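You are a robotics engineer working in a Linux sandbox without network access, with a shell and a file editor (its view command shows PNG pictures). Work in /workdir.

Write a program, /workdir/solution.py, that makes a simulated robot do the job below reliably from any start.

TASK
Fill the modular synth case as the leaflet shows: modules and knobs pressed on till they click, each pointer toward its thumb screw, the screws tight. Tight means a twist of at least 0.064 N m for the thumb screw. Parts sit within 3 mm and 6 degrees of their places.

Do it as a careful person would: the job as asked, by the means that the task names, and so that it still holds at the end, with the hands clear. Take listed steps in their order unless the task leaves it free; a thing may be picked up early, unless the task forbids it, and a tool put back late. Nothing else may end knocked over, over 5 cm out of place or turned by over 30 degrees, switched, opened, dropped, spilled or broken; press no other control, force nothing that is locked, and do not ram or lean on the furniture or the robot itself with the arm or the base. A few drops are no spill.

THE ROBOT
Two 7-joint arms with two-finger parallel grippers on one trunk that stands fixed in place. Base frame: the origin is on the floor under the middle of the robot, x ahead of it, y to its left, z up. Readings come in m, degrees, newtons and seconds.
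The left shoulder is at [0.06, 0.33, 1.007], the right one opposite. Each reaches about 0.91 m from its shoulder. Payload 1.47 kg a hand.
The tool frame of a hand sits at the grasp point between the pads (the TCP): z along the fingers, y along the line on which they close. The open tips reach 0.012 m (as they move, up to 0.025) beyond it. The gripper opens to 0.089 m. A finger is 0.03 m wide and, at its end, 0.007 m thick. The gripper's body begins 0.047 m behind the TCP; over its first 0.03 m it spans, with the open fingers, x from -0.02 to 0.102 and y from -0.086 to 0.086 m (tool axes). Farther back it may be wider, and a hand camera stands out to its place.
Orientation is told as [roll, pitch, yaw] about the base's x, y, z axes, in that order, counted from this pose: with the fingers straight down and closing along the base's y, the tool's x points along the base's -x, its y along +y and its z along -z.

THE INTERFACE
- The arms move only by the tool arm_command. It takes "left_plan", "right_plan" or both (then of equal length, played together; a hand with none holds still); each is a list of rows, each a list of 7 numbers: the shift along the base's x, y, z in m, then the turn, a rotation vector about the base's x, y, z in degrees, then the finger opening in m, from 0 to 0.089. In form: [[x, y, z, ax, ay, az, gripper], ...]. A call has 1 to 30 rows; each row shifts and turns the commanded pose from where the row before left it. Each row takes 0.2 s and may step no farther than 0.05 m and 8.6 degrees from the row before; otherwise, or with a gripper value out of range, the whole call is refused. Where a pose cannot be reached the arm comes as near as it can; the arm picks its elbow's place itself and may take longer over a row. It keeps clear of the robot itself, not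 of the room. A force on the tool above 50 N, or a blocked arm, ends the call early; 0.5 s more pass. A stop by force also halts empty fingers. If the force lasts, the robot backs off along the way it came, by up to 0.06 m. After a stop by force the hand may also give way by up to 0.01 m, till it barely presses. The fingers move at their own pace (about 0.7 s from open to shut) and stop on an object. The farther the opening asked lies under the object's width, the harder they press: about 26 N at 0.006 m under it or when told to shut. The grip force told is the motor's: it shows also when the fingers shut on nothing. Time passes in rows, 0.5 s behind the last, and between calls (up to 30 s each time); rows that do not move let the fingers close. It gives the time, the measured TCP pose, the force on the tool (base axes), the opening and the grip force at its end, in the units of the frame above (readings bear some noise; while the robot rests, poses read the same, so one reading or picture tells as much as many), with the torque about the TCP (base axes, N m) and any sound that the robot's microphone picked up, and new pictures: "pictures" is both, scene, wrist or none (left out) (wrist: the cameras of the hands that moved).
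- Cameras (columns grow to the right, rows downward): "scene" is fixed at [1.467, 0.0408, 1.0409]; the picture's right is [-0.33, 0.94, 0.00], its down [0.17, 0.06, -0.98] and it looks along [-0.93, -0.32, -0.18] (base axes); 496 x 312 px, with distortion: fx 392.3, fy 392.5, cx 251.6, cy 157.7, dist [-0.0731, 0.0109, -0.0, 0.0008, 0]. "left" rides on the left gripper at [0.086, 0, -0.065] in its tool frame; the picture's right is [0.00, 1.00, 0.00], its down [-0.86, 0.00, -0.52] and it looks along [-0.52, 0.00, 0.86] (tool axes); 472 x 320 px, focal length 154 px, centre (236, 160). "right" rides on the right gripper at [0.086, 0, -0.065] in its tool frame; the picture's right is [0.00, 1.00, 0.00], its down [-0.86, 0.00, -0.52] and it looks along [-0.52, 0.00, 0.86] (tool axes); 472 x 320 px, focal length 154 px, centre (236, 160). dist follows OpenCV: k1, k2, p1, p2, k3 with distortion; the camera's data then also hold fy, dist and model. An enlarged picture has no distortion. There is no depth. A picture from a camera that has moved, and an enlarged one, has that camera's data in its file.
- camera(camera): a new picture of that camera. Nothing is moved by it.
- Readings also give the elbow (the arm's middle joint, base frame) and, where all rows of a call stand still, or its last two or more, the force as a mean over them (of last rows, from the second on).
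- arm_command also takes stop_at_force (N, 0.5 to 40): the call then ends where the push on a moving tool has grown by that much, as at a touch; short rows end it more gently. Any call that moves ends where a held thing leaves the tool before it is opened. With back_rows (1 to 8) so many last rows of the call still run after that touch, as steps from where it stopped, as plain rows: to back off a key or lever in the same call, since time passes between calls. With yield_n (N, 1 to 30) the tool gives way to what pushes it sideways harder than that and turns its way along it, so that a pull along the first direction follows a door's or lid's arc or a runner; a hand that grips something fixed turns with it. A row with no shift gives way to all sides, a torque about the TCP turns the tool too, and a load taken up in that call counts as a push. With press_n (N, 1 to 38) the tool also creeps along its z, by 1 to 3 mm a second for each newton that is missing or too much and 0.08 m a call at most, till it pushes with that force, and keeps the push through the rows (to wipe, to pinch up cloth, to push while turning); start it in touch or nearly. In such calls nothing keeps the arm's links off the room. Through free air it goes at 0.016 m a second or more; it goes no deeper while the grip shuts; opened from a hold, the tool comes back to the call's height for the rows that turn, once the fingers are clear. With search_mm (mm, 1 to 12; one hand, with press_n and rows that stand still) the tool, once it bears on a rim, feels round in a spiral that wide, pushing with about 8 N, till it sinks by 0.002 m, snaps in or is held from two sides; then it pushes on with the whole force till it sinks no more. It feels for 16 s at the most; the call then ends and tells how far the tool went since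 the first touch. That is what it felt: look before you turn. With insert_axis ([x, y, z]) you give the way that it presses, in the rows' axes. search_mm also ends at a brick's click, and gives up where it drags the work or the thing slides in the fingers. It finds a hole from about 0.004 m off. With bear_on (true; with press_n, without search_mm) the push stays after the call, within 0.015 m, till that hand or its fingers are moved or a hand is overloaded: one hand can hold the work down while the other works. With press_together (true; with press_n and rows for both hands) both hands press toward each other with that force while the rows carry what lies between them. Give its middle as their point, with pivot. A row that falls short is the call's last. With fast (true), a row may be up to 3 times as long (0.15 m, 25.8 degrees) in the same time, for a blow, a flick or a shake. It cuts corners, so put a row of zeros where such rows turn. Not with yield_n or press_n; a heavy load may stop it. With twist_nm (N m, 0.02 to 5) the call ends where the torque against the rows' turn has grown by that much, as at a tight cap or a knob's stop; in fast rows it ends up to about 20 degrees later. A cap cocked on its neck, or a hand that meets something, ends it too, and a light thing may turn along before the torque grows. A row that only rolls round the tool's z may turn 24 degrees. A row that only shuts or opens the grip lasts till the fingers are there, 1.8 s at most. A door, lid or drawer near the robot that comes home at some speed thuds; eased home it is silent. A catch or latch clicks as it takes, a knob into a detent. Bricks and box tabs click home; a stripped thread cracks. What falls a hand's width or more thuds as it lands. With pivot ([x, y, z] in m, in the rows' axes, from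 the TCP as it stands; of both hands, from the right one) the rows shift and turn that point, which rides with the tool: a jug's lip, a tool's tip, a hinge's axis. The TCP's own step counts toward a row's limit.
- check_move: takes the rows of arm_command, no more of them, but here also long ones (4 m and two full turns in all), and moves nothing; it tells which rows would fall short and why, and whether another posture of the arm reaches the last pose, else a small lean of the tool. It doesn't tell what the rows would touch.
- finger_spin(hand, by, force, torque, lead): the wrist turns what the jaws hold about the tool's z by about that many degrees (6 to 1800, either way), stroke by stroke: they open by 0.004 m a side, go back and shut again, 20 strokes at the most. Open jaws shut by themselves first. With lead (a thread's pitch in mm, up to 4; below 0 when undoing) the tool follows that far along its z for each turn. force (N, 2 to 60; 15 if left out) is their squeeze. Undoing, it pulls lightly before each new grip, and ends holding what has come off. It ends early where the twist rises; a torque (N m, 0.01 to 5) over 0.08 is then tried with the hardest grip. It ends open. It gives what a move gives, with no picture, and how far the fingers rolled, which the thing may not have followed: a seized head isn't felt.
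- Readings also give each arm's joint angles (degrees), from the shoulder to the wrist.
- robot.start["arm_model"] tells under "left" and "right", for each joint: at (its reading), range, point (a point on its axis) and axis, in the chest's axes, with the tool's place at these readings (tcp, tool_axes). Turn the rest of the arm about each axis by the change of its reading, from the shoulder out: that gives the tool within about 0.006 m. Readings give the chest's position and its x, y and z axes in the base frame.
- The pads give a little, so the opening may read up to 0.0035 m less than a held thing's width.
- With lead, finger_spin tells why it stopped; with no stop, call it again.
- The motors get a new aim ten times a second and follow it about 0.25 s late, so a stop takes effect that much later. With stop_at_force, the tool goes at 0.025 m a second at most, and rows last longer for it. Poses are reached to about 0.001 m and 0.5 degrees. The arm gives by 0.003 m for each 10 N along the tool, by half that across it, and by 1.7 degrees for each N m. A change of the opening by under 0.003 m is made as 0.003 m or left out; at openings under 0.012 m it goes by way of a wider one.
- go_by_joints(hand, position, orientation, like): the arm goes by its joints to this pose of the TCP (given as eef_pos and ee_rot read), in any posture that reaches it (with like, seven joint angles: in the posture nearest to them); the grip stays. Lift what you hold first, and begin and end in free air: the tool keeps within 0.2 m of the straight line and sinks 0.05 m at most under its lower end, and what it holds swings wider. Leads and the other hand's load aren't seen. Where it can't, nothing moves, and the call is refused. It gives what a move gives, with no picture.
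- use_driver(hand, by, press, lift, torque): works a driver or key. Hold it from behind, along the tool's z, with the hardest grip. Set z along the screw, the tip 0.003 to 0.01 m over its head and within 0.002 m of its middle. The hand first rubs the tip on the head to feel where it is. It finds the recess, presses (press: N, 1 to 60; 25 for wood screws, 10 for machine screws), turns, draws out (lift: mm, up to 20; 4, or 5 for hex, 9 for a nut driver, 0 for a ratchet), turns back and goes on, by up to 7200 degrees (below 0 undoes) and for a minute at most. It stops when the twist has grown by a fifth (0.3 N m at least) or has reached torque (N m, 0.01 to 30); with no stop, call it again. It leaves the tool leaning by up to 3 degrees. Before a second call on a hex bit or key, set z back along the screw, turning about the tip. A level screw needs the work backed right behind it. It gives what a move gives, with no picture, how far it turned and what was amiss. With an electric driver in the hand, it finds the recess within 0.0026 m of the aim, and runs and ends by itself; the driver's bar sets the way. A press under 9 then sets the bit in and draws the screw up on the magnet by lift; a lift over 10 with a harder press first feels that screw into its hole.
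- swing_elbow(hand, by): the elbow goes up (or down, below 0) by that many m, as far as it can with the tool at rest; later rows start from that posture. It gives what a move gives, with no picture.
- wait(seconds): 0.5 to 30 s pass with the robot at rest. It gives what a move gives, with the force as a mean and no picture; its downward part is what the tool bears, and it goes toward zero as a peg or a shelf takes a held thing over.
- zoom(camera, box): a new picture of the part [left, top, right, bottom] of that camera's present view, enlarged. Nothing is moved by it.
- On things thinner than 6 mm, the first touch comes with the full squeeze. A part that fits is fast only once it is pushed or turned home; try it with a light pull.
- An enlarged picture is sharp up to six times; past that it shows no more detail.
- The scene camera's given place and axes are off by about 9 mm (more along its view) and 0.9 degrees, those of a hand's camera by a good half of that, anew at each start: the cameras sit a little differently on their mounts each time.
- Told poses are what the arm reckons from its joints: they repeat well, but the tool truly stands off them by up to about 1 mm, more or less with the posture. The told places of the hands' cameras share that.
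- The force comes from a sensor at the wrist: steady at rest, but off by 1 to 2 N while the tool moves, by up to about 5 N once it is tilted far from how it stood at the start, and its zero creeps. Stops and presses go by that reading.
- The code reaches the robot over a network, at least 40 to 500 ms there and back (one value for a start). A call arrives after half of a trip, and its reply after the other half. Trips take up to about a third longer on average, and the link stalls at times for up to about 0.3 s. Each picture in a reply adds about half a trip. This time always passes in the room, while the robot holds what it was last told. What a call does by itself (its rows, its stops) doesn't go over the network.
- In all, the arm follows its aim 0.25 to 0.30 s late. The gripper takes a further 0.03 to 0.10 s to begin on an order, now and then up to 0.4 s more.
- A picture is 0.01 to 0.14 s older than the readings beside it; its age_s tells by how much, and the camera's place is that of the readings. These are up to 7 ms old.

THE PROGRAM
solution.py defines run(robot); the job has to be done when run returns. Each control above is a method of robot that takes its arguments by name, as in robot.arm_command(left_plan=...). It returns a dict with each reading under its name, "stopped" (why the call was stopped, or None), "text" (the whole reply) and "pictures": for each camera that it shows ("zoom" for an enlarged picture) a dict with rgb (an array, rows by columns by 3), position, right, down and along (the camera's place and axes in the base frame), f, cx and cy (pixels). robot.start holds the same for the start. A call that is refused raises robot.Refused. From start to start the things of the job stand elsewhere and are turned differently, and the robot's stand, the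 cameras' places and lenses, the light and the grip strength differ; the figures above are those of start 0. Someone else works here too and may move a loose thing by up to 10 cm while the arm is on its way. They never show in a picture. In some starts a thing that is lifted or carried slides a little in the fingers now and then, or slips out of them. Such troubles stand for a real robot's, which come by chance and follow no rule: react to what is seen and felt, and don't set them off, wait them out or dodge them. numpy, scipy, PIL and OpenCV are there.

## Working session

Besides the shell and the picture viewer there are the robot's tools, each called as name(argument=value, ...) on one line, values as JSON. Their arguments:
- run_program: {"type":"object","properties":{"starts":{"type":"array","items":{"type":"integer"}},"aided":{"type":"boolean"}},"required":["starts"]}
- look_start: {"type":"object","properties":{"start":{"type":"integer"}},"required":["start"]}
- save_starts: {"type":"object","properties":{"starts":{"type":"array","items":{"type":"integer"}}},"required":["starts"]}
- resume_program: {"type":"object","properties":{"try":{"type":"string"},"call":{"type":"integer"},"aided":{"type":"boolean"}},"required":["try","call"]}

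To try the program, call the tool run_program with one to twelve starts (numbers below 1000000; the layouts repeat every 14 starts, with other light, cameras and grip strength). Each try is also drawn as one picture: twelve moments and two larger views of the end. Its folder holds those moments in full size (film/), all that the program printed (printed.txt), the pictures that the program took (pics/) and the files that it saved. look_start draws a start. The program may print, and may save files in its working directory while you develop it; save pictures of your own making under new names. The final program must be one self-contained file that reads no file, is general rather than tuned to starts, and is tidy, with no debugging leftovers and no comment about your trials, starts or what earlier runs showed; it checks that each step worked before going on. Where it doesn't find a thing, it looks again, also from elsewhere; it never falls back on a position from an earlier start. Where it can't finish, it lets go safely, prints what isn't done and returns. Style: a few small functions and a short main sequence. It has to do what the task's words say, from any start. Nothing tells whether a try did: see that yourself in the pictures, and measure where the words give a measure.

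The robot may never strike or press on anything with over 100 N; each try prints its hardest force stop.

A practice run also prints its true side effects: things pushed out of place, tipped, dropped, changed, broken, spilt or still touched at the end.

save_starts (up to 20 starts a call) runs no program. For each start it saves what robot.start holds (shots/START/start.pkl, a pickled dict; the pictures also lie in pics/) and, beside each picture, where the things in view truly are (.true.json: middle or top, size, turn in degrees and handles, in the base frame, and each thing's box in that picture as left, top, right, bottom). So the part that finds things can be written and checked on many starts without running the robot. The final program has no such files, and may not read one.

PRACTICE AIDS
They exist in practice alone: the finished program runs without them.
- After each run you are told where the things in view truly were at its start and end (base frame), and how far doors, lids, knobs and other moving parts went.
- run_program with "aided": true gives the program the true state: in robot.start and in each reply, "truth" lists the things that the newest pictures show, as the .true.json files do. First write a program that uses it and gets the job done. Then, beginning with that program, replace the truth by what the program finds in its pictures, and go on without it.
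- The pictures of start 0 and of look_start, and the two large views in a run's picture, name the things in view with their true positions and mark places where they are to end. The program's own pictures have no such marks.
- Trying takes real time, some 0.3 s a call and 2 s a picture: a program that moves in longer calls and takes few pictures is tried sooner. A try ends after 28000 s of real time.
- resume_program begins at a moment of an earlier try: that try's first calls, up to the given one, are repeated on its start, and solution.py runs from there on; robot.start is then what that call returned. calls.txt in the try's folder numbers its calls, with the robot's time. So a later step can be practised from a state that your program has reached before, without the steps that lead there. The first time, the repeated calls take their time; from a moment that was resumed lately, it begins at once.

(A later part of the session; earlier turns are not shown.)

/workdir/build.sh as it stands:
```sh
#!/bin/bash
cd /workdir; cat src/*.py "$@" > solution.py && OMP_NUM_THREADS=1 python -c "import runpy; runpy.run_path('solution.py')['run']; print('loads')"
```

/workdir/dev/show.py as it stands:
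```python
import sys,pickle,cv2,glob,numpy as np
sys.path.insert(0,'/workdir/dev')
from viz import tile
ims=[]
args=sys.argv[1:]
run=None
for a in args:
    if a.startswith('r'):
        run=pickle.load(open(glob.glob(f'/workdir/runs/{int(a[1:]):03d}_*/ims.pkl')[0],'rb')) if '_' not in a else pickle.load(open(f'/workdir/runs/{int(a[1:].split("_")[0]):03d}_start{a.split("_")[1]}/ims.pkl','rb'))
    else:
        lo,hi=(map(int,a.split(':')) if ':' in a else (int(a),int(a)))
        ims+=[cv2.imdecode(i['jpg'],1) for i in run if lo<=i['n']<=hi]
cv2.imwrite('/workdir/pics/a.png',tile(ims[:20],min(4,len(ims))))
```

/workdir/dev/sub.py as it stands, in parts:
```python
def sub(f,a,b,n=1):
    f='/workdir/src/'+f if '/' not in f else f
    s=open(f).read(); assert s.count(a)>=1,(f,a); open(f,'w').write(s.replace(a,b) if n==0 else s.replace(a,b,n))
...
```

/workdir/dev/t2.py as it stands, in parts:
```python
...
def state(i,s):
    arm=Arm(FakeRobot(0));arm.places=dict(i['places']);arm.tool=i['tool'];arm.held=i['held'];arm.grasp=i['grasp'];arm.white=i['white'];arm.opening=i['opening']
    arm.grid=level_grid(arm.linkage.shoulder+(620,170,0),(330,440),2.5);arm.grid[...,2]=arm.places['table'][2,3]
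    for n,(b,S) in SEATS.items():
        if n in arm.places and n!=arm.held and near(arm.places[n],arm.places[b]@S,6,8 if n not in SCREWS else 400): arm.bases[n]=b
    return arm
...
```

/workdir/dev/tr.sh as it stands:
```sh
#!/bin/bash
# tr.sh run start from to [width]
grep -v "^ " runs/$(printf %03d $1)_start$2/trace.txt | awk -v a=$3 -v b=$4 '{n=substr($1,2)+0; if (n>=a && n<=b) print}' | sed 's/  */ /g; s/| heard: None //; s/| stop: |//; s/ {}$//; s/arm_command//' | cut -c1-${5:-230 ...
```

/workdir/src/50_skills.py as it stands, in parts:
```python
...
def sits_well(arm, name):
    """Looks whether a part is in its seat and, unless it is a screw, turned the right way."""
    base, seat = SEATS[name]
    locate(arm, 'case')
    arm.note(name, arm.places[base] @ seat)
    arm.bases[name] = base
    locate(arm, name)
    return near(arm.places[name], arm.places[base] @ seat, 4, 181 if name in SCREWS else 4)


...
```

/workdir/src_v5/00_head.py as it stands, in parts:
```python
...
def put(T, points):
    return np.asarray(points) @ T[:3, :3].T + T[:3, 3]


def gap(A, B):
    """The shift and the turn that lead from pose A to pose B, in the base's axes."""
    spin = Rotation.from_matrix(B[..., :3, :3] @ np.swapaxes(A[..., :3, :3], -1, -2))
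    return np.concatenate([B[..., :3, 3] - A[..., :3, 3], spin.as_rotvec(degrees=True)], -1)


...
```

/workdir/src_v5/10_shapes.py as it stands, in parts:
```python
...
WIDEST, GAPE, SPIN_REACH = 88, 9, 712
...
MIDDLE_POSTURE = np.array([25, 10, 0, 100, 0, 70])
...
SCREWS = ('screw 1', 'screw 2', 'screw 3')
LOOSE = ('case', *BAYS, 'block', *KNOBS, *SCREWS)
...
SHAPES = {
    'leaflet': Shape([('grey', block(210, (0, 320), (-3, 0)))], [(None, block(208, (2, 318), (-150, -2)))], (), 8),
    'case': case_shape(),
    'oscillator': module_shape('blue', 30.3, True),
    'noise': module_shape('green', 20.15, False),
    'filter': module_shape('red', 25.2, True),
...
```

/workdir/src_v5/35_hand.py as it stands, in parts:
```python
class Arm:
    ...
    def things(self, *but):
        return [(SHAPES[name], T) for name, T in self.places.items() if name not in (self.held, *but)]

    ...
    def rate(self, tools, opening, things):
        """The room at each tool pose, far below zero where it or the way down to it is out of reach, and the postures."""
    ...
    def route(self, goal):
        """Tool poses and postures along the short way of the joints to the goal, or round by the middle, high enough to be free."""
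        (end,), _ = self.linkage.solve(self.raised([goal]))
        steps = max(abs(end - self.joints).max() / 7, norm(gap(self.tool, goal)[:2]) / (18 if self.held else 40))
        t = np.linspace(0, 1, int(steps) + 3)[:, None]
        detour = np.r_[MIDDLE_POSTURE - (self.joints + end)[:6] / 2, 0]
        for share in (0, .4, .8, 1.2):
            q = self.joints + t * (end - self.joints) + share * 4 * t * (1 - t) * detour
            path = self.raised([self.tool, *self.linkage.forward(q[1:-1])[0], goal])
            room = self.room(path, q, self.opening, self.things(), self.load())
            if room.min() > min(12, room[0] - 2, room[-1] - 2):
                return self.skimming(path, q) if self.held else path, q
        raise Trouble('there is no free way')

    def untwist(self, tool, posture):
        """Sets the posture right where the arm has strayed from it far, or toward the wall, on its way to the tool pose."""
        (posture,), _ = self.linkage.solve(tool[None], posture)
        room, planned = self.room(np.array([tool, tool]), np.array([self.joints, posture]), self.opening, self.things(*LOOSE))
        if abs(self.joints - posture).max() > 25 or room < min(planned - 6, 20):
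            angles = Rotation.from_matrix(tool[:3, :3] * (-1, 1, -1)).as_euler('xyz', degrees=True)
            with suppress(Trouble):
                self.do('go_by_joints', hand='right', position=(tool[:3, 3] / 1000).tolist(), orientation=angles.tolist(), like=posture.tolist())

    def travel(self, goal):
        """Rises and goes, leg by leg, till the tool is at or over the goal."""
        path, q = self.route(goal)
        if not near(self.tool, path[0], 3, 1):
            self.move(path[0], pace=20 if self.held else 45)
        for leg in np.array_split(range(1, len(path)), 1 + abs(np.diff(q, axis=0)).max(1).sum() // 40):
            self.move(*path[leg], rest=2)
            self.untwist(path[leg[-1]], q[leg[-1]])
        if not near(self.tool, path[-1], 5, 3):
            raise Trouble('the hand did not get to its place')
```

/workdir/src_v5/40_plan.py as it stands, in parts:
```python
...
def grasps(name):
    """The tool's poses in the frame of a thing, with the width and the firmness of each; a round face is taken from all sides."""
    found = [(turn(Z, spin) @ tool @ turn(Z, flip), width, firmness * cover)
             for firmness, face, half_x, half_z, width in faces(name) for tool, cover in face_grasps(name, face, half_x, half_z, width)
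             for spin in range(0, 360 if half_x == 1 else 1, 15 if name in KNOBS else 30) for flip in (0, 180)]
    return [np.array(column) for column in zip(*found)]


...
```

run_program(starts=[101,102,103,105,109,110])

```text
start 101: the program ran to its end; ended at 545 s after 315 calls; force stops 0; side effects: none; picture: runs/031_start101/film.png
truly, at the start (base frame, m): modular synth case middle [0.741, -0.107, 0.752], turned 2.0 degrees; oscillator module middle [0.569, -0.068, 0.756], turned -177.0 degrees; noise module middle [0.71, -0.235, 0.75], turned 87.0 degrees; filter module middle [0.489, -0.065, 0.756], turned -176.0 degrees; thumb screw middle [0.832, -0.312, 0.738], turned -153.0 degrees; thumb screw middle [0.56, -0.341, 0.738], turned -165.0 degrees; thumb screw middle [0.471, -0.328, 0.738], turned -176.0 degrees; blue knob middle [0.441, -0.37, 0.738], turned 97.0 degrees; red knob middle [0.722, -0.298, 0.738], turned 63.0 degrees; screw block middle [0.525, -0.272, 0.738], turned 180.0 degrees; modular synth leaflet middle [0.69, -0.484, 0.863], turned 180.0 degrees
truly, at the end (base frame, m): modular synth case middle [0.663, -0.126, 0.752], turned 1.0 degrees; oscillator module middle [0.618, -0.126, 0.764], turned 1.0 degrees; noise module middle [0.668, -0.125, 0.764], turned 1.0 degrees; filter module middle [0.714, -0.125, 0.764], turned 2.0 degrees; thumb screw middle [0.832, -0.312, 0.738], turned -153.0 degrees; thumb screw middle [0.56, -0.341, 0.738], turned -165.0 degrees; thumb screw middle [0.471, -0.328, 0.738], turned -176.0 degrees; blue knob middle [0.617, -0.108, 0.781], turned 1.0 degrees; red knob middle [0.713, -0.107, 0.781], turned 1.0 degrees; screw block middle [0.525, -0.272, 0.738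], turned 180.0 degrees; modular synth leaflet middle [0.69, -0.484, 0.863], turned 180.0 degrees
blue knob before [ 0.8 -1.3  2.4 -0.4]
red knob before [ 0.7 -1.   2.3 -0.9]
{'oscillator': [-0.4, -0.5, 0.2], 'noise': [-0.1, 0.1, 0.9], 'filter': [-0.7, -0.1, 0.7], 'blue knob': [1.1, -0.4, -0.1], 'red knob': [-0.0, 0.6, -0.3]}
troubles: None clock 545.2 calls 315

start 102: the program ran to its end; ended at 608 s after 359 calls; force stops 0; side effects: none; picture: runs/031_start102/film.png
truly, at the start (base frame, m): modular synth case middle [0.701, -0.111, 0.752], turned -88.0 degrees; oscillator module middle [0.571, -0.016, 0.756], turned -7.0 degrees; noise module middle [0.871, -0.128, 0.75], turned -143.0 degrees; filter module middle [0.455, -0.067, 0.756], turned -179.0 degrees; thumb screw middle [0.416, -0.309, 0.738], turned 3.0 degrees; thumb screw middle [0.445, -0.227, 0.738], turned 63.0 degrees; thumb screw middle [0.594, -0.159, 0.738], turned -13.0 degrees; blue knob middle [0.555, -0.234, 0.738], turned -62.0 degrees; red knob middle [0.601, -0.246, 0.738], turned -94.0 degrees; modular synth leaflet middle [0.69, -0.384, 0.863], turned 180.0 degrees; screw block middle [0.525, -0.172, 0.738], turned 180.0 degrees
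truly, at the end (base frame, m): modular synth case middle [0.668, -0.121, 0.752], turned -77.0 degrees; oscillator module middle [0.658, -0.076, 0.764], turned -76.0 degrees; noise module middle [0.669, -0.126, 0.764], turned -76.0 degrees; filter module middle [0.68, -0.17, 0.764], turned -76.0 degrees; thumb screw middle [0.416, -0.309, 0.738], turned 3.0 degrees; thumb screw middle [0.445, -0.227, 0.738], turned 63.0 degrees; thumb screw middle [0.487, -0.005, 0.738], turned -60.0 degrees; blue knob middle [0.675, -0.072, 0.781], turned -76.0 degrees; red knob middle [0.698, -0.166, 0.781], turned -76.0 degrees; screw block middle [0.525, -0.172, 0.738], turned 180.0 degrees; modular synth leaflet middle [0.69, -0.384, 0.863], turned 180.0 degrees
blue knob before [0.9 0.  2.6 0.1]
red knob before [0.5 0.6 2.8 0.3]
{'oscillator': [0.0, -0.2, -0.4], 'noise': [-0.5, 0.3, 0.5], 'filter': [-0.0, 0.4, 0.3], 'blue knob': [1.0, -0.2, 0.1], 'red knob': [0.8, 0.6, 0.3]}
troubles: ['[101] the noise did not get down on the table'] clock 608.2 calls 359

start 103: the program ran to its end; ended at 490 s after 294 calls; force stops 0; side effects: none; picture: runs/031_start103/film.png
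truly, at the start (base frame, m): modular synth case middle [0.702, -0.209, 0.752], turned -97.0 degrees; oscillator module middle [0.558, -0.258, 0.756], turned 178.0 degrees; noise module middle [0.906, -0.16, 0.75], turned 165.0 degrees; filter module middle [0.457, -0.199, 0.756], turned -157.0 degrees; thumb screw middle [0.438, -0.4, 0.738], turned 27.0 degrees; thumb screw middle [0.47, -0.304, 0.738], turned -146.0 degrees; thumb screw middle [0.729, -0.389, 0.738], turned 85.0 degrees; blue knob middle [0.49, -0.42, 0.738], turned 94.0 degrees; red knob middle [0.573, -0.455, 0.738], turned 151.0 degrees; screw block middle [0.525, -0.372, 0.738], turned 180.0 degrees
truly, at the end (base frame, m): modular synth case middle [0.684, -0.21, 0.752], turned -98.0 degrees; oscillator module middle [0.69, -0.165, 0.764], turned -98.0 degrees; noise module middle [0.683, -0.215, 0.764], turned -97.0 degrees; filter module middle [0.677, -0.26, 0.764], turned -97.0 degrees; thumb screw middle [0.438, -0.4, 0.738], turned 27.0 degrees; thumb screw middle [0.47, -0.304, 0.738], turned -146.0 degrees; thumb screw middle [0.729, -0.389, 0.738], turned 85.0 degrees; blue knob middle [0.708, -0.167, 0.781], turned -97.0 degrees; red knob middle [0.695, -0.262, 0.781], turned -97.0 degrees; screw block middle [0.525, -0.372, 0.738], turned 180.0 degrees
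blue knob before [0.  1.3 2.9 0.7]
red knob before [-0.3  1.   2.4  0.8]
{'oscillator': [0.1, -0.0, -0.1], 'noise': [-0.0, 0.7, 0.4], 'filter': [0.4, 0.2, 0.2], 'blue knob': [-0.1, 1.7, 1.0], 'red knob': [-0.6, 0.4, 0.4]}
troubles: None clock 490.1 calls 294

start 105: the program ran to its end; ended at 554 s after 287 calls; force stops 0; side effects: none; picture: runs/031_start105/film.png
truly, at the start (base frame, m): modular synth case middle [0.77, -0.239, 0.752], turned -92.0 degrees; oscillator module middle [0.568, -0.139, 0.756], turned 3.0 degrees; noise module middle [0.906, -0.2, 0.75], turned -7.0 degrees; filter module middle [0.471, -0.165, 0.756], turned 165.0 degrees; thumb screw middle [0.478, -0.323, 0.738], turned 15.0 degrees; thumb screw middle [0.631, -0.186, 0.738], turned 101.0 degrees; thumb screw middle [0.69, -0.072, 0.738], turned 136.0 degrees; blue knob middle [0.521, -0.347, 0.738], turned 7.0 degrees; red knob middle [0.665, -0.142, 0.738], turned -16.0 degrees; screw block middle [0.525, -0.272, 0.738], turned 180.0 degrees; modular synth leaflet middle [0.69, -0.484, 0.863], turned 180.0 degrees
truly, at the end (base frame, m): modular synth case middle [0.691, -0.226, 0.752], turned -92.0 degrees; oscillator module middle [0.693, -0.18, 0.764], turned -92.0 degrees; noise module middle [0.691, -0.231, 0.764], turned -92.0 degrees; filter module middle [0.689, -0.277, 0.764], turned -92.0 degrees; thumb screw middle [0.478, -0.323, 0.738], turned 15.0 degrees; thumb screw middle [0.544, -0.091, 0.738], turned 120.0 degrees; thumb screw middle [0.69, -0.072, 0.738], turned 136.0 degrees; blue knob middle [0.711, -0.181, 0.781], turned -91.0 degrees; red knob middle [0.707, -0.277, 0.781], turned -92.0 degrees; screw block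 middle [0.525, -0.272, 0.738], turned 180.0 degrees; modular synth leaflet middle [0.69, -0.484, 0.863], turned 180.0 degrees
blue knob before [-0.1 -0.3  3.   0.6]
red knob before [ 0.6 -0.7  2.2 -0.1]
{'oscillator': [-0.1, 0.1, 0.2], 'noise': [-0.2, 0.2, 0.5], 'filter': [0.1, -0.0, 0.1], 'blue knob': [0.6, -0.1, 0.4], 'red knob': [0.7, -0.8, 0.2]}
troubles: None clock 553.4 calls 287

start 109: the program ran to its end; ended at 419 s after 229 calls; force stops 0; side effects: none; picture: runs/031_start109/film.png
truly, at the start (base frame, m): modular synth case middle [0.687, -0.316, 0.752], turned 88.0 degrees; oscillator module middle [0.671, -0.089, 0.756], turned -177.0 degrees; noise module middle [0.882, -0.22, 0.75], turned 51.0 degrees; filter module middle [0.545, -0.163, 0.756], turned -179.0 degrees; thumb screw middle [0.432, -0.412, 0.738], turned 162.0 degrees; thumb screw middle [0.498, -0.425, 0.738], turned 116.0 degrees; thumb screw middle [0.552, -0.31, 0.738], turned -13.0 degrees; blue knob middle [0.545, -0.431, 0.738], turned -17.0 degrees; red knob middle [0.545, -0.272, 0.738], turned 171.0 degrees; screw block middle [0.525, -0.372, 0.738], turned 180.0 degrees; modular synth leaflet middle [0.704, -0.57, 0.863], turned 178.0 degrees
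truly, at the end (base frame, m): modular synth case middle [0.687, -0.316, 0.752], turned 88.0 degrees; oscillator module middle [0.685, -0.362, 0.764], turned 88.0 degrees; noise module middle [0.687, -0.311, 0.764], turned 88.0 degrees; filter module middle [0.688, -0.266, 0.764], turned 88.0 degrees; thumb screw middle [0.432, -0.412, 0.738], turned 162.0 degrees; thumb screw middle [0.498, -0.425, 0.738], turned 116.0 degrees; thumb screw middle [0.552, -0.31, 0.738], turned -13.0 degrees; blue knob middle [0.667, -0.361, 0.781], turned 86.0 degrees; red knob middle [0.67, -0.265, 0.781], turned 88.0 degrees; screw block middle [0.525, -0.372, 0.738], turned 180.0 degrees
blue knob before [ 0.4  1.3  2.5 -1.7]
red knob before [0.9 0.5 1.4 0. ]
{'oscillator': [0.3, -0.5, -0.5], 'noise': [-0.5, 0.9, -0.4], 'filter': [-0.5, -0.4, -0.6], 'blue knob': [0.4, 0.8, -0.7], 'red knob': [1.2, 0.4, 0.1]}
troubles: None clock 418.6 calls 229

start 110: the program ran to its end; ended at 540 s after 330 calls; force stops 0; side effects: none; picture: runs/031_start110/film.png
truly, at the start (base frame, m): modular synth case middle [0.806, 0.0, 0.752], turned -16.0 degrees; oscillator module middle [0.61, 0.059, 0.756], turned -5.0 degrees; noise module middle [0.758, -0.179, 0.75], turned -84.0 degrees; filter module middle [0.492, 0.069, 0.756], turned -27.0 degrees; thumb screw middle [0.619, -0.159, 0.738], turned -10.0 degrees; thumb screw middle [0.567, -0.109, 0.738], turned 11.0 degrees; thumb screw middle [0.633, -0.227, 0.738], turned -41.0 degrees; blue knob middle [0.431, -0.086, 0.738], turned 108.0 degrees; red knob middle [0.623, -0.094, 0.738], turned -123.0 degrees; modular synth leaflet middle [0.69, -0.384, 0.863], turned 180.0 degrees; screw block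 middle [0.525, -0.172, 0.738], turned 180.0 degrees
truly, at the end (base frame, m): modular synth case middle [0.577, 0.032, 0.752], turned -19.0 degrees; oscillator module middle [0.534, 0.047, 0.765], turned -19.0 degrees; noise module middle [0.582, 0.031, 0.764], turned -19.0 degrees; filter module middle [0.626, 0.015, 0.764], turned -20.0 degrees; thumb screw middle [0.619, -0.159, 0.738], turned -10.0 degrees; thumb screw middle [0.567, -0.109, 0.738], turned 11.0 degrees; thumb screw middle [0.633, -0.227, 0.738], turned -41.0 degrees; blue knob middle [0.54, 0.064, 0.781], turned -19.0 degrees; red knob middle [0.632, 0.032, 0.781], turned -20.0 degrees; screw block middle [0.525, -0.172, 0.738], turned 180.0 degrees; modular synth leaflet middle [0.69, -0.384, 0.863], turned 180.0 degrees
blue knob before [ 0.8 -0.   2.2 -1.2]
red knob before [-0.   0.1 -0.9  0.3]
{'oscillator': [0.8, -0.4, 0.0], 'noise': [0.0, -0.3, -0.1], 'filter': [0.3, 0.2, -0.4], 'blue knob': [0.9, -0.1, -0.0], 'red knob': [-0.2, 0.4, -0.0]}
troubles: ['[209] the blue knob is no longer where it was'] clock 539.8 calls 330
```

```bash
cd /workdir; dev/tr.sh 31 102 84 125 220 | grep -v "locate\|let_go\|yield_n" | cut -c1-200 | head -30; grep -h -c crack runs/029*/trace.txt | tr '\n' ' '; echo; dev/tr.sh 29 103 0 600 600 | grep -A2 "finger_spin" | cut -c1-420 | head -12
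```

```text
[84 t166] fit 102 noise 0.89 [ 843.6 -158.1 750.1] d [ 0.2 -2.8 -0. -0. 0. -4.5]
[84 t166] plan noise w12 c0.13 t30@33 > t30@90 table [539. -49.1 766.2] False 1.7s
[88 t175] fit 103 noise 0.90 [ 843.6 -158.6 750. ] d [ 0.1 -0.5 -0.1 0. 0. -0.1]
[95 t188] SWING [-27. 36. 53. 120. 2. 27. -74.] [ 19. 23. 5. 117. 46. 37. -104.] dev 39.0 room -16.0 leaf -16.0
[95 t190] * go_by_joints {} | stop: F [0.4, 0.2, -0.4] T [-0.04, 0.06, 0.02] p [0.5393, -0.0488, 0.8213] w 0.0121 q [20.0, 22.9, 3.5, 117.1, 46.7, 37.3, -104.2]
[96 t190] fit 104 noise held 0.62 [559.3 -75.1 808.7] d [-0. 0.7 3.6 -9.3 2.1 -1.3]
[100 t196] set_down q [ 13. 24. 8. 119. 61. 38. -121.]
[101 t198] *  {'stop_at_force': 3} | stop: stopped in row 7 : touch F [0.4, 0.3, -0.1] T [-0.08, 0.05, 0.02] p [0.5375, -0.0527, 0.788] w 0.0121 q [12.1, 27.4, 9.6, 118.7, 63.8, 35.6, -125.7]
[101 t198] !! TROUBLE the noise did not get down on the table
[101 t198] recover q [ 12. 27. 10. 119. 64. 36. -126.]
[108 t208] SWING [ 20. 66. -10. 58. 48. 24. -56.] [ 9. 65. 7. 61. 22. 18. -43.] dev 7.0 room 21.0 leaf 41.0
[108 t210] * go_by_joints {} | stop: F [0.6, -0.1, -0.7] T [0.03, 0.07, 0.02] p [0.8519, -0.1279, 0.7913] w 0.0121 q [8.9, 65.2, 8.0, 61.1, 20.4, 18.0, -42.2]
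[109 t211] *  {'stop_at_force': 3} | stop: stopped in row 3 : touch F [0.4, 0.1, 0.6] T [-0.03, 0.12, 0.0] p [0.8517, -0.1281, 0.7833] w 0.0121 q [8.9, 66.2, 8.2, 60.6, 20.4, 17.7, -42.4]
[117 t224] SWING [ 53. 31. -31. 96. 4. 48. 51.] [ 29. 27. -2. 96. -15. 49. 63.] dev 10.0 room 70.0 leaf 80.0
[117 t225] * go_by_joints {} | stop: F [0.5, 0.0, 0.2] T [0.01, 0.06, -0.02] p [0.6303, -0.0759, 0.8928] w 0.0213 q [29.0, 27.4, -1.9, 95.5, -14.8, 49.0, 62.5]
[118 t225] fit 105 case 0.95 [ 701.2 -110.8 751.8] d [ 0. -0.2 -0.1 0. 0. -0.1]
[118 t225] plug_in noise q [ 29. 27. -2. 96. -15. 49. 62.]
[121 t230] fit 106 noise 0.54 [ 845.4 -158.4 767.5] d [ 2.2 0.1 0. -0. 0. 0.6]
[123 t233] fit 107 noise 0.38 [ 843.5 -158.6 767.4] d [ 0.3 -0. -0. 0. -0. 0.5]
[123 t233] fit 108 noise 0.90 [ 847.5 -155.8 749.6] d [ 4.3 2.8 -17.9 -0.8 0.4 0.7]
[123 t233] plan noise w12 c0.13 t29@33 > t30@90 table [539. -49.1 766.2] False 2.0s
0 0 0 0 0 0 0 0 0 0 0 0 
[332 t626] * finger_spin {'hand': 'right', 'by': 1800, 'lead': 0.7, 'torque': 0.1} | stop: F [0.2, 0.3, -0.2] T [-0.06, 0.04, -0.01] p [0.7468, -0.1727, 0.7997] w 0.0248 q [23.6, 62.2, -23.0, 52.2, 22.5, 68.5, 161.7] {'fingers rolled': 1210.0, 'strokes': 8}
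[333 t692] * finger_spin {'hand': 'right', 'by': 1800, 'lead': 0.7, 'torque': 0.1} | stop: the twist at the wrist rose to the torque asked for F [-0.2, 0.5, -0.5] T [-0.08, -0.03, -0.01] p [0.7464, -0.1728, 0.7981] w 0.0248 q [18.8, 61.0, -12.7, 52.4, 12.9, 67.2, 102.5] {'fingers rolled': 849.0, 'strokes': 7}
[333 t692] let_go q [ 19. 61. -13. 52. 13. 67. 102.]
[334 t693] *  {'yield_n': 2} | stop: F [-0.2, 0.8, -0.5] T [-0.12, -0.03, -0.01] p [0.7464, -0.1729, 0.7982] w 0.0248 q [18.8, 60.9, -12.7, 52.5, 12.9, 67.2, 102.5]
--
[371 t808] * finger_spin {'hand': 'right', 'by': 1800, 'lead': 0.7, 'torque': 0.1} | stop: F [-0.4, 0.4, -0.7] T [-0.07, -0.05, -0.01] p [0.74, -0.223, 0.7998] w 0.0248 q [23.9, 58.8, -27.3, 60.0, 24.8, 66.4, 165.4] {'fingers rolled': 1040.0, 'strokes': 7}
[372 t882] * finger_spin {'hand': 'right', 'by': 1800, 'lead': 0.7, 'torque': 0.1} | stop: the twist at the wrist rose to the torque asked for F [-0.3, 0.2, -1.0] T [-0.04, -0.04, -0.01] p [0.7401, -0.2233, 0.7987] w 0.0248 q [17.4, 56.9, -15.3, 60.1, 13.8, 64.9, 103.6] {'fingers rolled': 1019.0, 'strokes': 8}
[372 t882] let_go q [ 17. 57. -15. 60. 14. 65. 104.]
[373 t884] *  {'yield_n': 2} | stop: F [-0.3, 0.3, -1.0] T [-0.05, -0.04, 0.0] p [0.7401, -0.2233, 0.7987] w 0.0248 q [17.4, 56.9, -15.3, 60.1, 13.8, 64.9, 103.6]
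--
[409 t1004] * finger_spin {'hand': 'right', 'by': 1800, 'lead': 0.7, 'torque': 0.1} | stop: F [-0.3, 0.2, -1.1] T [-0.05, -0.04, 0.0] p [0.7336, -0.2689, 0.8] w 0.0248 q [22.4, 54.7, -28.2, 68.3, 26.0, 61.9, 160.9] {'fingers rolled': 1190.0, 'strokes': 8}
[410 t1078] * finger_spin {'hand': 'right', 'by': 1800, 'lead': 0.7, 'torque': 0.1} | stop: the twist at the wrist rose to the torque asked for F [0.0, 0.5, -0.9] T [-0.07, 0.01, 0.0] p [0.7331, -0.2689, 0.7981] w 0.0248 q [4.2, 51.3, 1.4, 68.9, -0.9, 59.0, 10.3] {'fingers rolled': 903.0, 'strokes': 8}
```

```bash
cd /workdir; grep -H SWING runs/029*/trace.txt runs/031*/trace.txt | sed 's/runs\///; s/\/trace.txt//; s/  */ /g' | awk '{print $NF, $0}' | sort -n | head -14 | cut -c1-170; grep -c SWING runs/029*/trace.txt | cut -d: -f2 | tr '\n' ' '; sed -n '88,97p' runs/031_start102/calls.txt | cut -c1-200
```

```text
-16.0 031_start102:[95 t188] SWING [-27. 36. 53. 120. 2. 27. -74.] [ 19. 23. 5. 117. 46. 37. -104.] dev 39.0 room -16.0 leaf -16.0
8.0 029_start102:[407 t768] SWING [ 43. -16. -11. 155. -32. 61. 73.] [ 27. -16. 5. 156. -28. 59. 69.] dev 1.0 room 8.0 leaf 8.0
8.0 031_start110:[85 t156] SWING [ -12. 50. 34. 80. 12. 83. -102.] [ 7. 44. 6. 79. 31. 88. -113.] dev 10.0 room 8.0 leaf 8.0
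9.0 029_start110:[85 t157] SWING [ -12. 49. 34. 80. 12. 83. -103.] [ 7. 45. 6. 79. 31. 88. -113.] dev 9.0 room 9.0 leaf 9.0
11.0 031_start110:[87 t159] SWING [ -7. 48. 18. 95. 50. 81. -140.] [ 3. 47. 4. 94. 57. 86. -143.] dev 3.0 room 11.0 leaf 11.0
12.0 029_start110:[87 t161] SWING [ -7. 48. 17. 95. 50. 81. -140.] [ 3. 47. 4. 94. 57. 86. -143.] dev 2.0 room 12.0 leaf 12.0
14.0 029_start102:[409 t771] SWING [ 24. -14. -9. 152. -16. 50. 34.] [ 14. -14. 2. 152. -13. 50. 32.] dev 0.0 room 14.0 leaf 14.0
17.0 029_start102:[411 t774] SWING [ 14. -10. -11. 151. -3. 39. 3.] [ 3. -10. 0. 151. -0. 39. 1.] dev 1.0 room 17.0 leaf 17.0
22.0 029_start100:[197 t365] SWING [ 29. -16. -29. 167. -16. 2. -33.] [ 15. -15. -4. 167. 24. 2. -62.] dev 5.0 room 22.0 leaf 22.0
22.0 029_start110:[295 t552] SWING [ -5. 23. 28. 114. -27. 40. -68.] [ 20. 20. 1. 115. -13. 37. -77.] dev 6.0 room 22.0 leaf 22.0
23.0 029_start102:[146 t283] SWING [-11. 28. 38. 118. 13. 30. -80.] [ 21. 23. 4. 117. 38. 36. -96.] dev 14.0 room 12.0 leaf 23.0
23.0 031_start102:[134 t256] SWING [ -9. 45. 39. 92. -4. 37. -58.] [ 16. 38. 8. 91. 29. 41. -77.] dev 17.0 room -0.0 leaf 23.0
29.0 029_start100:[203 t378] SWING [-18. -10. 25. 158. 27. 13. 31.] [ 9. -10. -5. 158. 9. 12. 45.] dev 3.0 room 29.0 leaf 29.0
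34.0 029_start102:[366 t670] SWING [ 0. 11. 36. 130. -26. 36. -37.] [ 27. 9. 9. 130. -18. 35. -42.] dev 3.0 room 34.0 leaf 34.0
4 5 15 6 3 6 6 9 6 6 7 7 88 175.2 s zoom
89 178.0 s arm_command
90 179.1 s arm_command
91 180.7 s arm_command
92 181.6 s arm_command
93 184.7 s arm_command
94 187.8 s arm_command
95 189.8 s go_by_joints
96 190.0 s zoom
97 191.7 s arm_command
```

View /workdir/runs/031_start102/film.png

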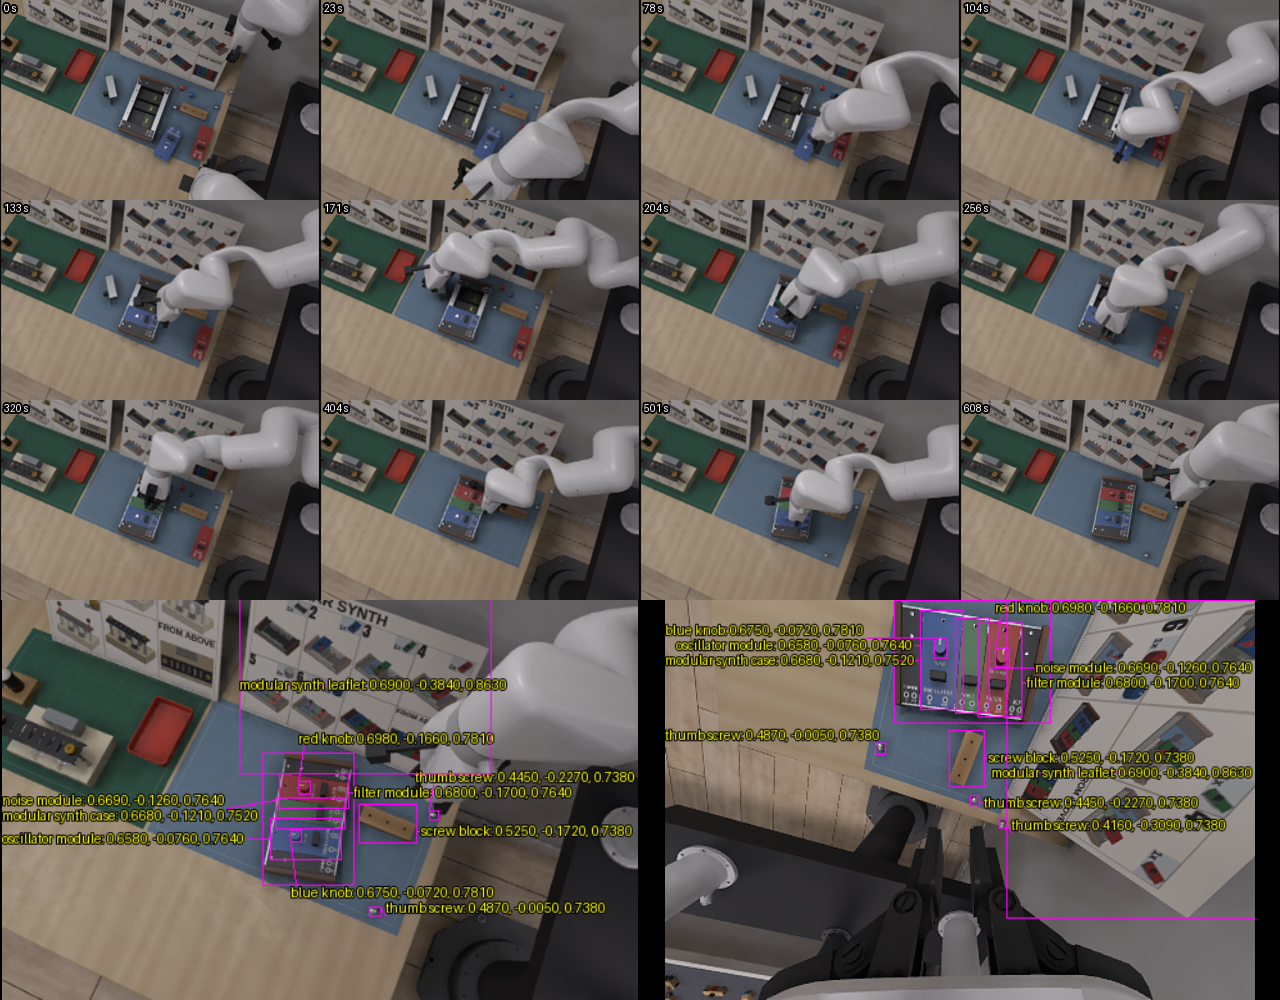

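```bash
cd /workdir; python - <<'E'
import sys; sys.path.insert(0,'dev')
from sub import *
sub('35_hand.py',"if abs(self.joints - posture).max() > 25 or room < min(planned - 6, 20):","if abs(self.joints - posture).max() > 20 or room < min(planned - 6, 45):")
sub('35_hand.py',"1 + abs(np.diff(q, axis=0)).max(1).sum() // 40)","1 + abs(np.diff(q, axis=0)).max(1).sum() // 22)")
sub('50_skills.py',"181 if name in SCREWS else 4)","181 if name in SCREWS else 3.5)")
E
grep -n "array_split(range" -B3 -A5 src/35_hand.py; ./build.sh dev/trace.py; dev/tr.sh 27 14 0 900 200 | grep "TROUBLE\|plan \|DROP" | cut -c1-150 | head -40; cat dev/drop.py
```

```text
158-        path, q = self.route(goal)
159-        if not near(self.tool, path[0], 3, 1):
160-            self.move(path[0], pace=20 if self.held else 45)
161:        for leg in np.array_split(range(1, len(path)), 1 + abs(np.diff(q, axis=0)).max(1).sum() // 22):
162-            self.move(*path[leg], rest=2)
163-            self.untwist(path[leg[-1]], q[leg[-1]])
164-        if not near(self.tool, path[-1], 5, 3):
165-            raise Trouble('the hand did not get to its place')
166-
loads
[34 t82] plan oscillator w12 c0.75 t0@-69 > t0@-39 case [ 720.2 -166.8 797.1] True 8.9s
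[66 t134] plan noise w12 c0.23 t45@-6 > t45@-0 table [ 610.9 -251.4 792.8] False 21.8s
[87 t175] plan noise w12 c0.75 t0@-87 > t0@-53 case [ 743.3 -212. 797.1] True 0.1s
[98 t192] DROP noise 4 18 [ 675.7 -230. 844.6]
[98 t192] !! TROUBLE dropped
[109 t207] plan noise w12 c0.67 t4@-154 > t5@-63 case [ 742.6 -210.4 798.1] True 0.1s
[143 t264] plan filter w12 c0.75 t0@-62 > t0@-42 case [ 764.3 -252.4 797. ] True 17.6s
[155 t289] DROP filter 14 19 [ 751.8 -235.8 867.1]
[155 t289] !! TROUBLE dropped
[168 t309] plan filter none
[173 t324] !! TROUBLE the fingers missed the filter
[182 t336] plan filter none
[186 t344] !! TROUBLE the fingers missed the filter
[195 t355] plan filter none
[200 t364] !! TROUBLE the fingers missed the filter
[209 t376] plan filter none
[213 t384] !! TROUBLE the fingers missed the filter
[222 t395] plan filter none
[226 t403] !! TROUBLE the fingers missed the filter
[235 t414] plan filter none
[239 t422] !! TROUBLE the fingers missed the filter

# ---- injected drops
_hover = hover
_D = dict(count={})
def hover(arm, base, seat):
    rng = _D.setdefault('rng', np.random.default_rng(int(_time.time() * 1000) % 2 ** 31))
    name = arm.held
    if base != 'table' and _D['count'].get(name, 0) < 1 and rng.random() < DROP_P.get(name, DROP_P['']):
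        _D['count'][name] = 1
        goal = arm.places[base] @ seat @ arm.grasp
        path, _ = arm.route(goal)
        k = int(len(path) * rng.random())
        arm.move(path[0], pace=20)
        if k > 1: arm.move(*path[1:k])
        arm.asked = arm.opening + 10; arm.follow(*path[k:k + 3]); arm.grip(0)
        _say('DROP', name, k, len(path), arm.tool[:3, 3])
        _S.setdefault('troubles', []).append(f"[{_S['calls']}] DROP {name}")
        raise Trouble('dropped')
    return _hover(arm, base, seat)
DROP_P = {'': .4, 'oscillator': .5, 'noise': .5, 'filter': .5, 'blue knob': .8, 'red knob': .8}
```

```bash
cd /workdir; python - <<'E'
import sys; sys.path.insert(0,'dev')
from sub import *
sub('35_hand.py',"""        steps = max(abs(end - self.joints).max() / 7, norm(gap(self.tool, goal)[:2]) / (18 if self.held else 40))
        t = np.linspace(0, 1, int(steps) + 3)[:, None]
        detour = np.r_[MIDDLE_POSTURE - (self.joints + end)[:6] / 2, 0]
        for share in (0, .4, .8, 1.2):
            q = self.joints + t * (end - self.joints) + share * 4 * t * (1 - t) * detour
""","""        for detour in np.outer((0, .4, .8, 1.2), np.r_[MIDDLE_POSTURE - (self.joints + end)[:6] / 2, 0]):
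            steps = max(max(abs(end - self.joints) + 3 * abs(detour)) / 7, norm(gap(self.tool, goal)[:2]) / (18 if self.held else 40))
            t = np.linspace(0, 1, int(steps) + 3)[:, None]
            q = self.joints + t * (end - self.joints) + 4 * t * (1 - t) * detour
""")
E
./build.sh dev/trace.py; dev/tr.sh 27 14 155 190 200 | grep "fit\|plan" | cut -c1-150 | head -20; cat dev/t2.py | head -60
```

```text
loads
[163 t300] fit 117 case 0.96 [ 758.9 -198.7 750.9] d [ 0.1 -0.6 0.1 0. 0. -0.1]
[165 t304] fit 118 filter 0.41 [ 780. -214.5 793.2] d [ 9. 15.5 -24.7 81.2 26.9 1.2]
[168 t309] fit 119 filter 0.48 [ 768.8 -223.8 793.3] d [ -2.2 6.3 -24.6 -78.6 -31.2 6.6]
[168 t309] fit 120 filter 0.88 [ 772.5 -256.4 777.9] d [ 1.6 -26.3 -40. 72. 43. -14.8]
[168 t309] plan filter none
[180 t332] fit 121 case 0.96 [ 758.7 -198.1 751. ] d [-0.1 0.5 0.1 -0. -0. 0.1]
[182 t336] fit 122 filter 0.81 [ 772. -256.7 778.1] d [-0.5 -0.4 0.2 -0. -0. 0.2]
[182 t336] plan filter none
from surv import *
# assembly fit versus single fits, in the views of the case
def state(i,s):
    arm=Arm(FakeRobot(0));arm.places=dict(i['places']);arm.tool=i['tool'];arm.held=i['held'];arm.grasp=i['grasp'];arm.white=i['white'];arm.opening=i['opening']
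    arm.grid=level_grid(arm.linkage.shoulder+(620,170,0),(330,440),2.5);arm.grid[...,2]=arm.places['table'][2,3]
    for n,(b,S) in SEATS.items():
        if n in arm.places and n!=arm.held and near(arm.places[n],arm.places[b]@S,6,8 if n not in SCREWS else 400): arm.bases[n]=b
    return arm
if __name__=='__main__':
  for run,s in [(19,4),(19,9),(19,10),(19,12),(19,13),(17,2),(17,7)]:
    I=ims(run,s)
    for i in I.values():
        arm=state(i,s)
        if i['name']=='case' and not i['held'] and len([b for b in BAYS if b in arm.bases])==3:
            v=view_of(i);T,share=best_fit(arm,'case',[i['T']],[v]);arm.note('case',T)
            out=[]
            for m in BAYS:
                arm.places[m]=T@SEATS[m][1]
                M,sh=best_fit(arm,m,[T@SEATS[m][1]],[v],(1,1,.01,.01,.01,1))
                out.append((gap(SEATS[m][1],inv(T)@M)[[0,1,5]].round(1).tolist(),round(sh,2)))
            print(run,s,i['n'],round(share,2),gap(i['T'],T).round(1),out)
```

```bash
cd /workdir; python dev/show.py r27_14 118:123 >/dev/null 2>&1; ls -la pics/a.png
```

```text
-rw-r--r-- 1 agent agent 1077844 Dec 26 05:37 pics/a.png
```

View /workdir/pics/a.png

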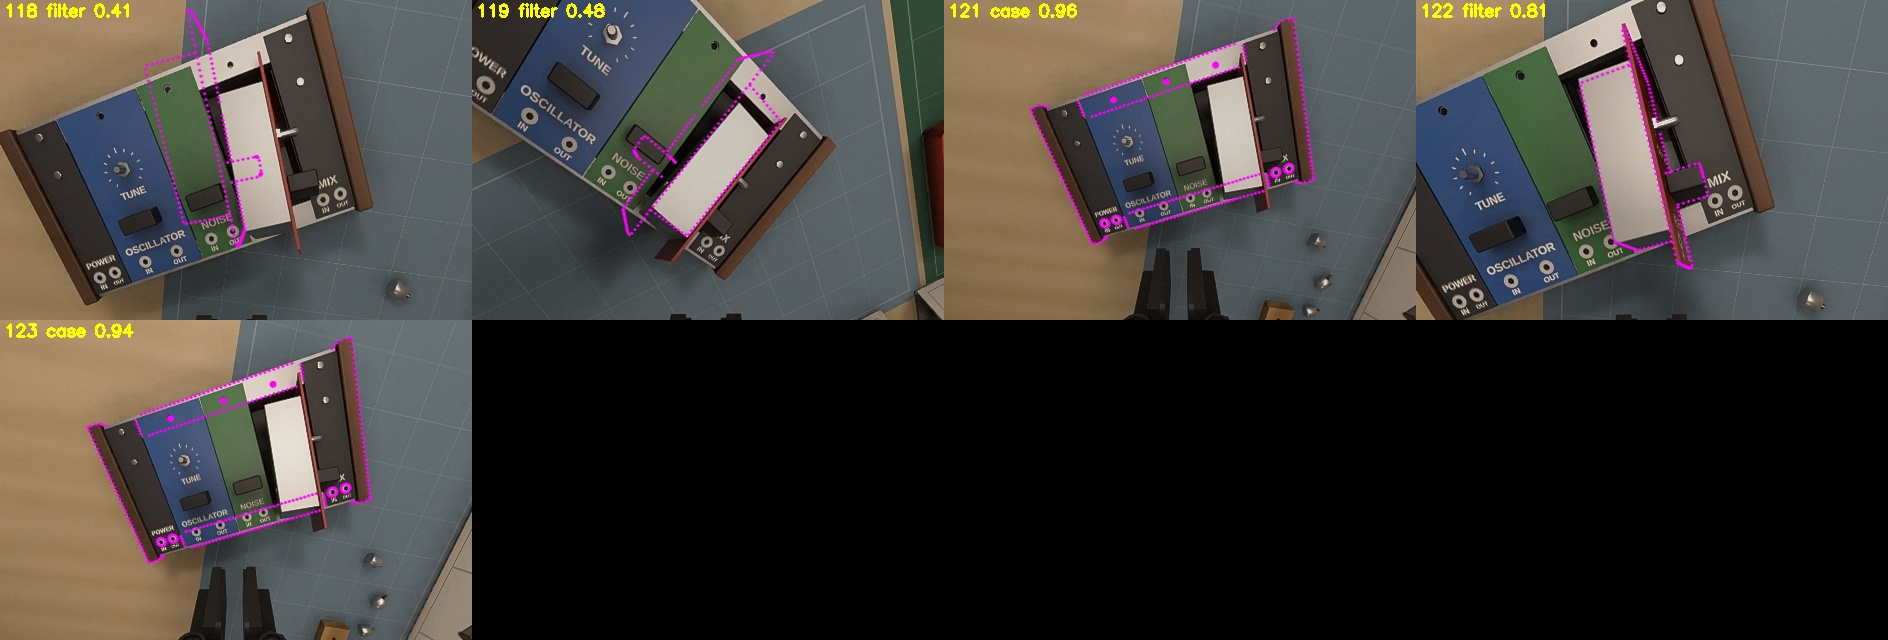

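```bash
cd /workdir/dev; cat > t24.py <<'E'
from t2 import *
I=ims(27,14);i=I[122];arm=state(i,14);arm.places['filter']=i['T'];arm.bases.pop('filter',None)
arm.bench = ConvexHull(np.vstack([put(arm.places[name], SHAPES[name].corners) for name in LOOSE])[:, :2]).equations
name='filter';print(i['T'].round(2))
tools,widths,firm=grasps(name);T=arm.places[name]@tools
tilt=np.degrees(np.arccos(-T[:,2,2].clip(-1,1)))
print(len(T))
for w in set(widths):
    k=np.flatnonzero((widths==w)&(tilt<86)&(abs(T[:,2,1])<.7))
    if not len(k): continue
    room,q=arm.rate(T[k],w+GAPE,arm.things(name))
    o=np.argsort(-room)[:6]
    print(w,len(k),[(round(room[j],1),round(tilt[k[j]]),round(firm[k[j]],2)) for j in o])
E
OMP_NUM_THREADS=1 python t24.py 2>&1 | tail -12
```

```text
[[  -0.31    0.87    0.37  762.27]
 [  -0.25    0.31   -0.92 -232.84]
 [  -0.92   -0.38    0.12  774.97]
 [   0.      0.      0.      1.  ]]
188
12 48 [(np.float64(-99.0), 39, np.float64(0.13)), (np.float64(-99.0), 39, np.float64(0.13)), (np.float64(-99.0), 35, np.float64(0.2)), (np.float64(-99.0), 35, np.float64(0.2)), (np.float64(-99.0), 31, np.float64(0.24)), (np.float64(-99.0), 31, np.float64(0.24))]
```

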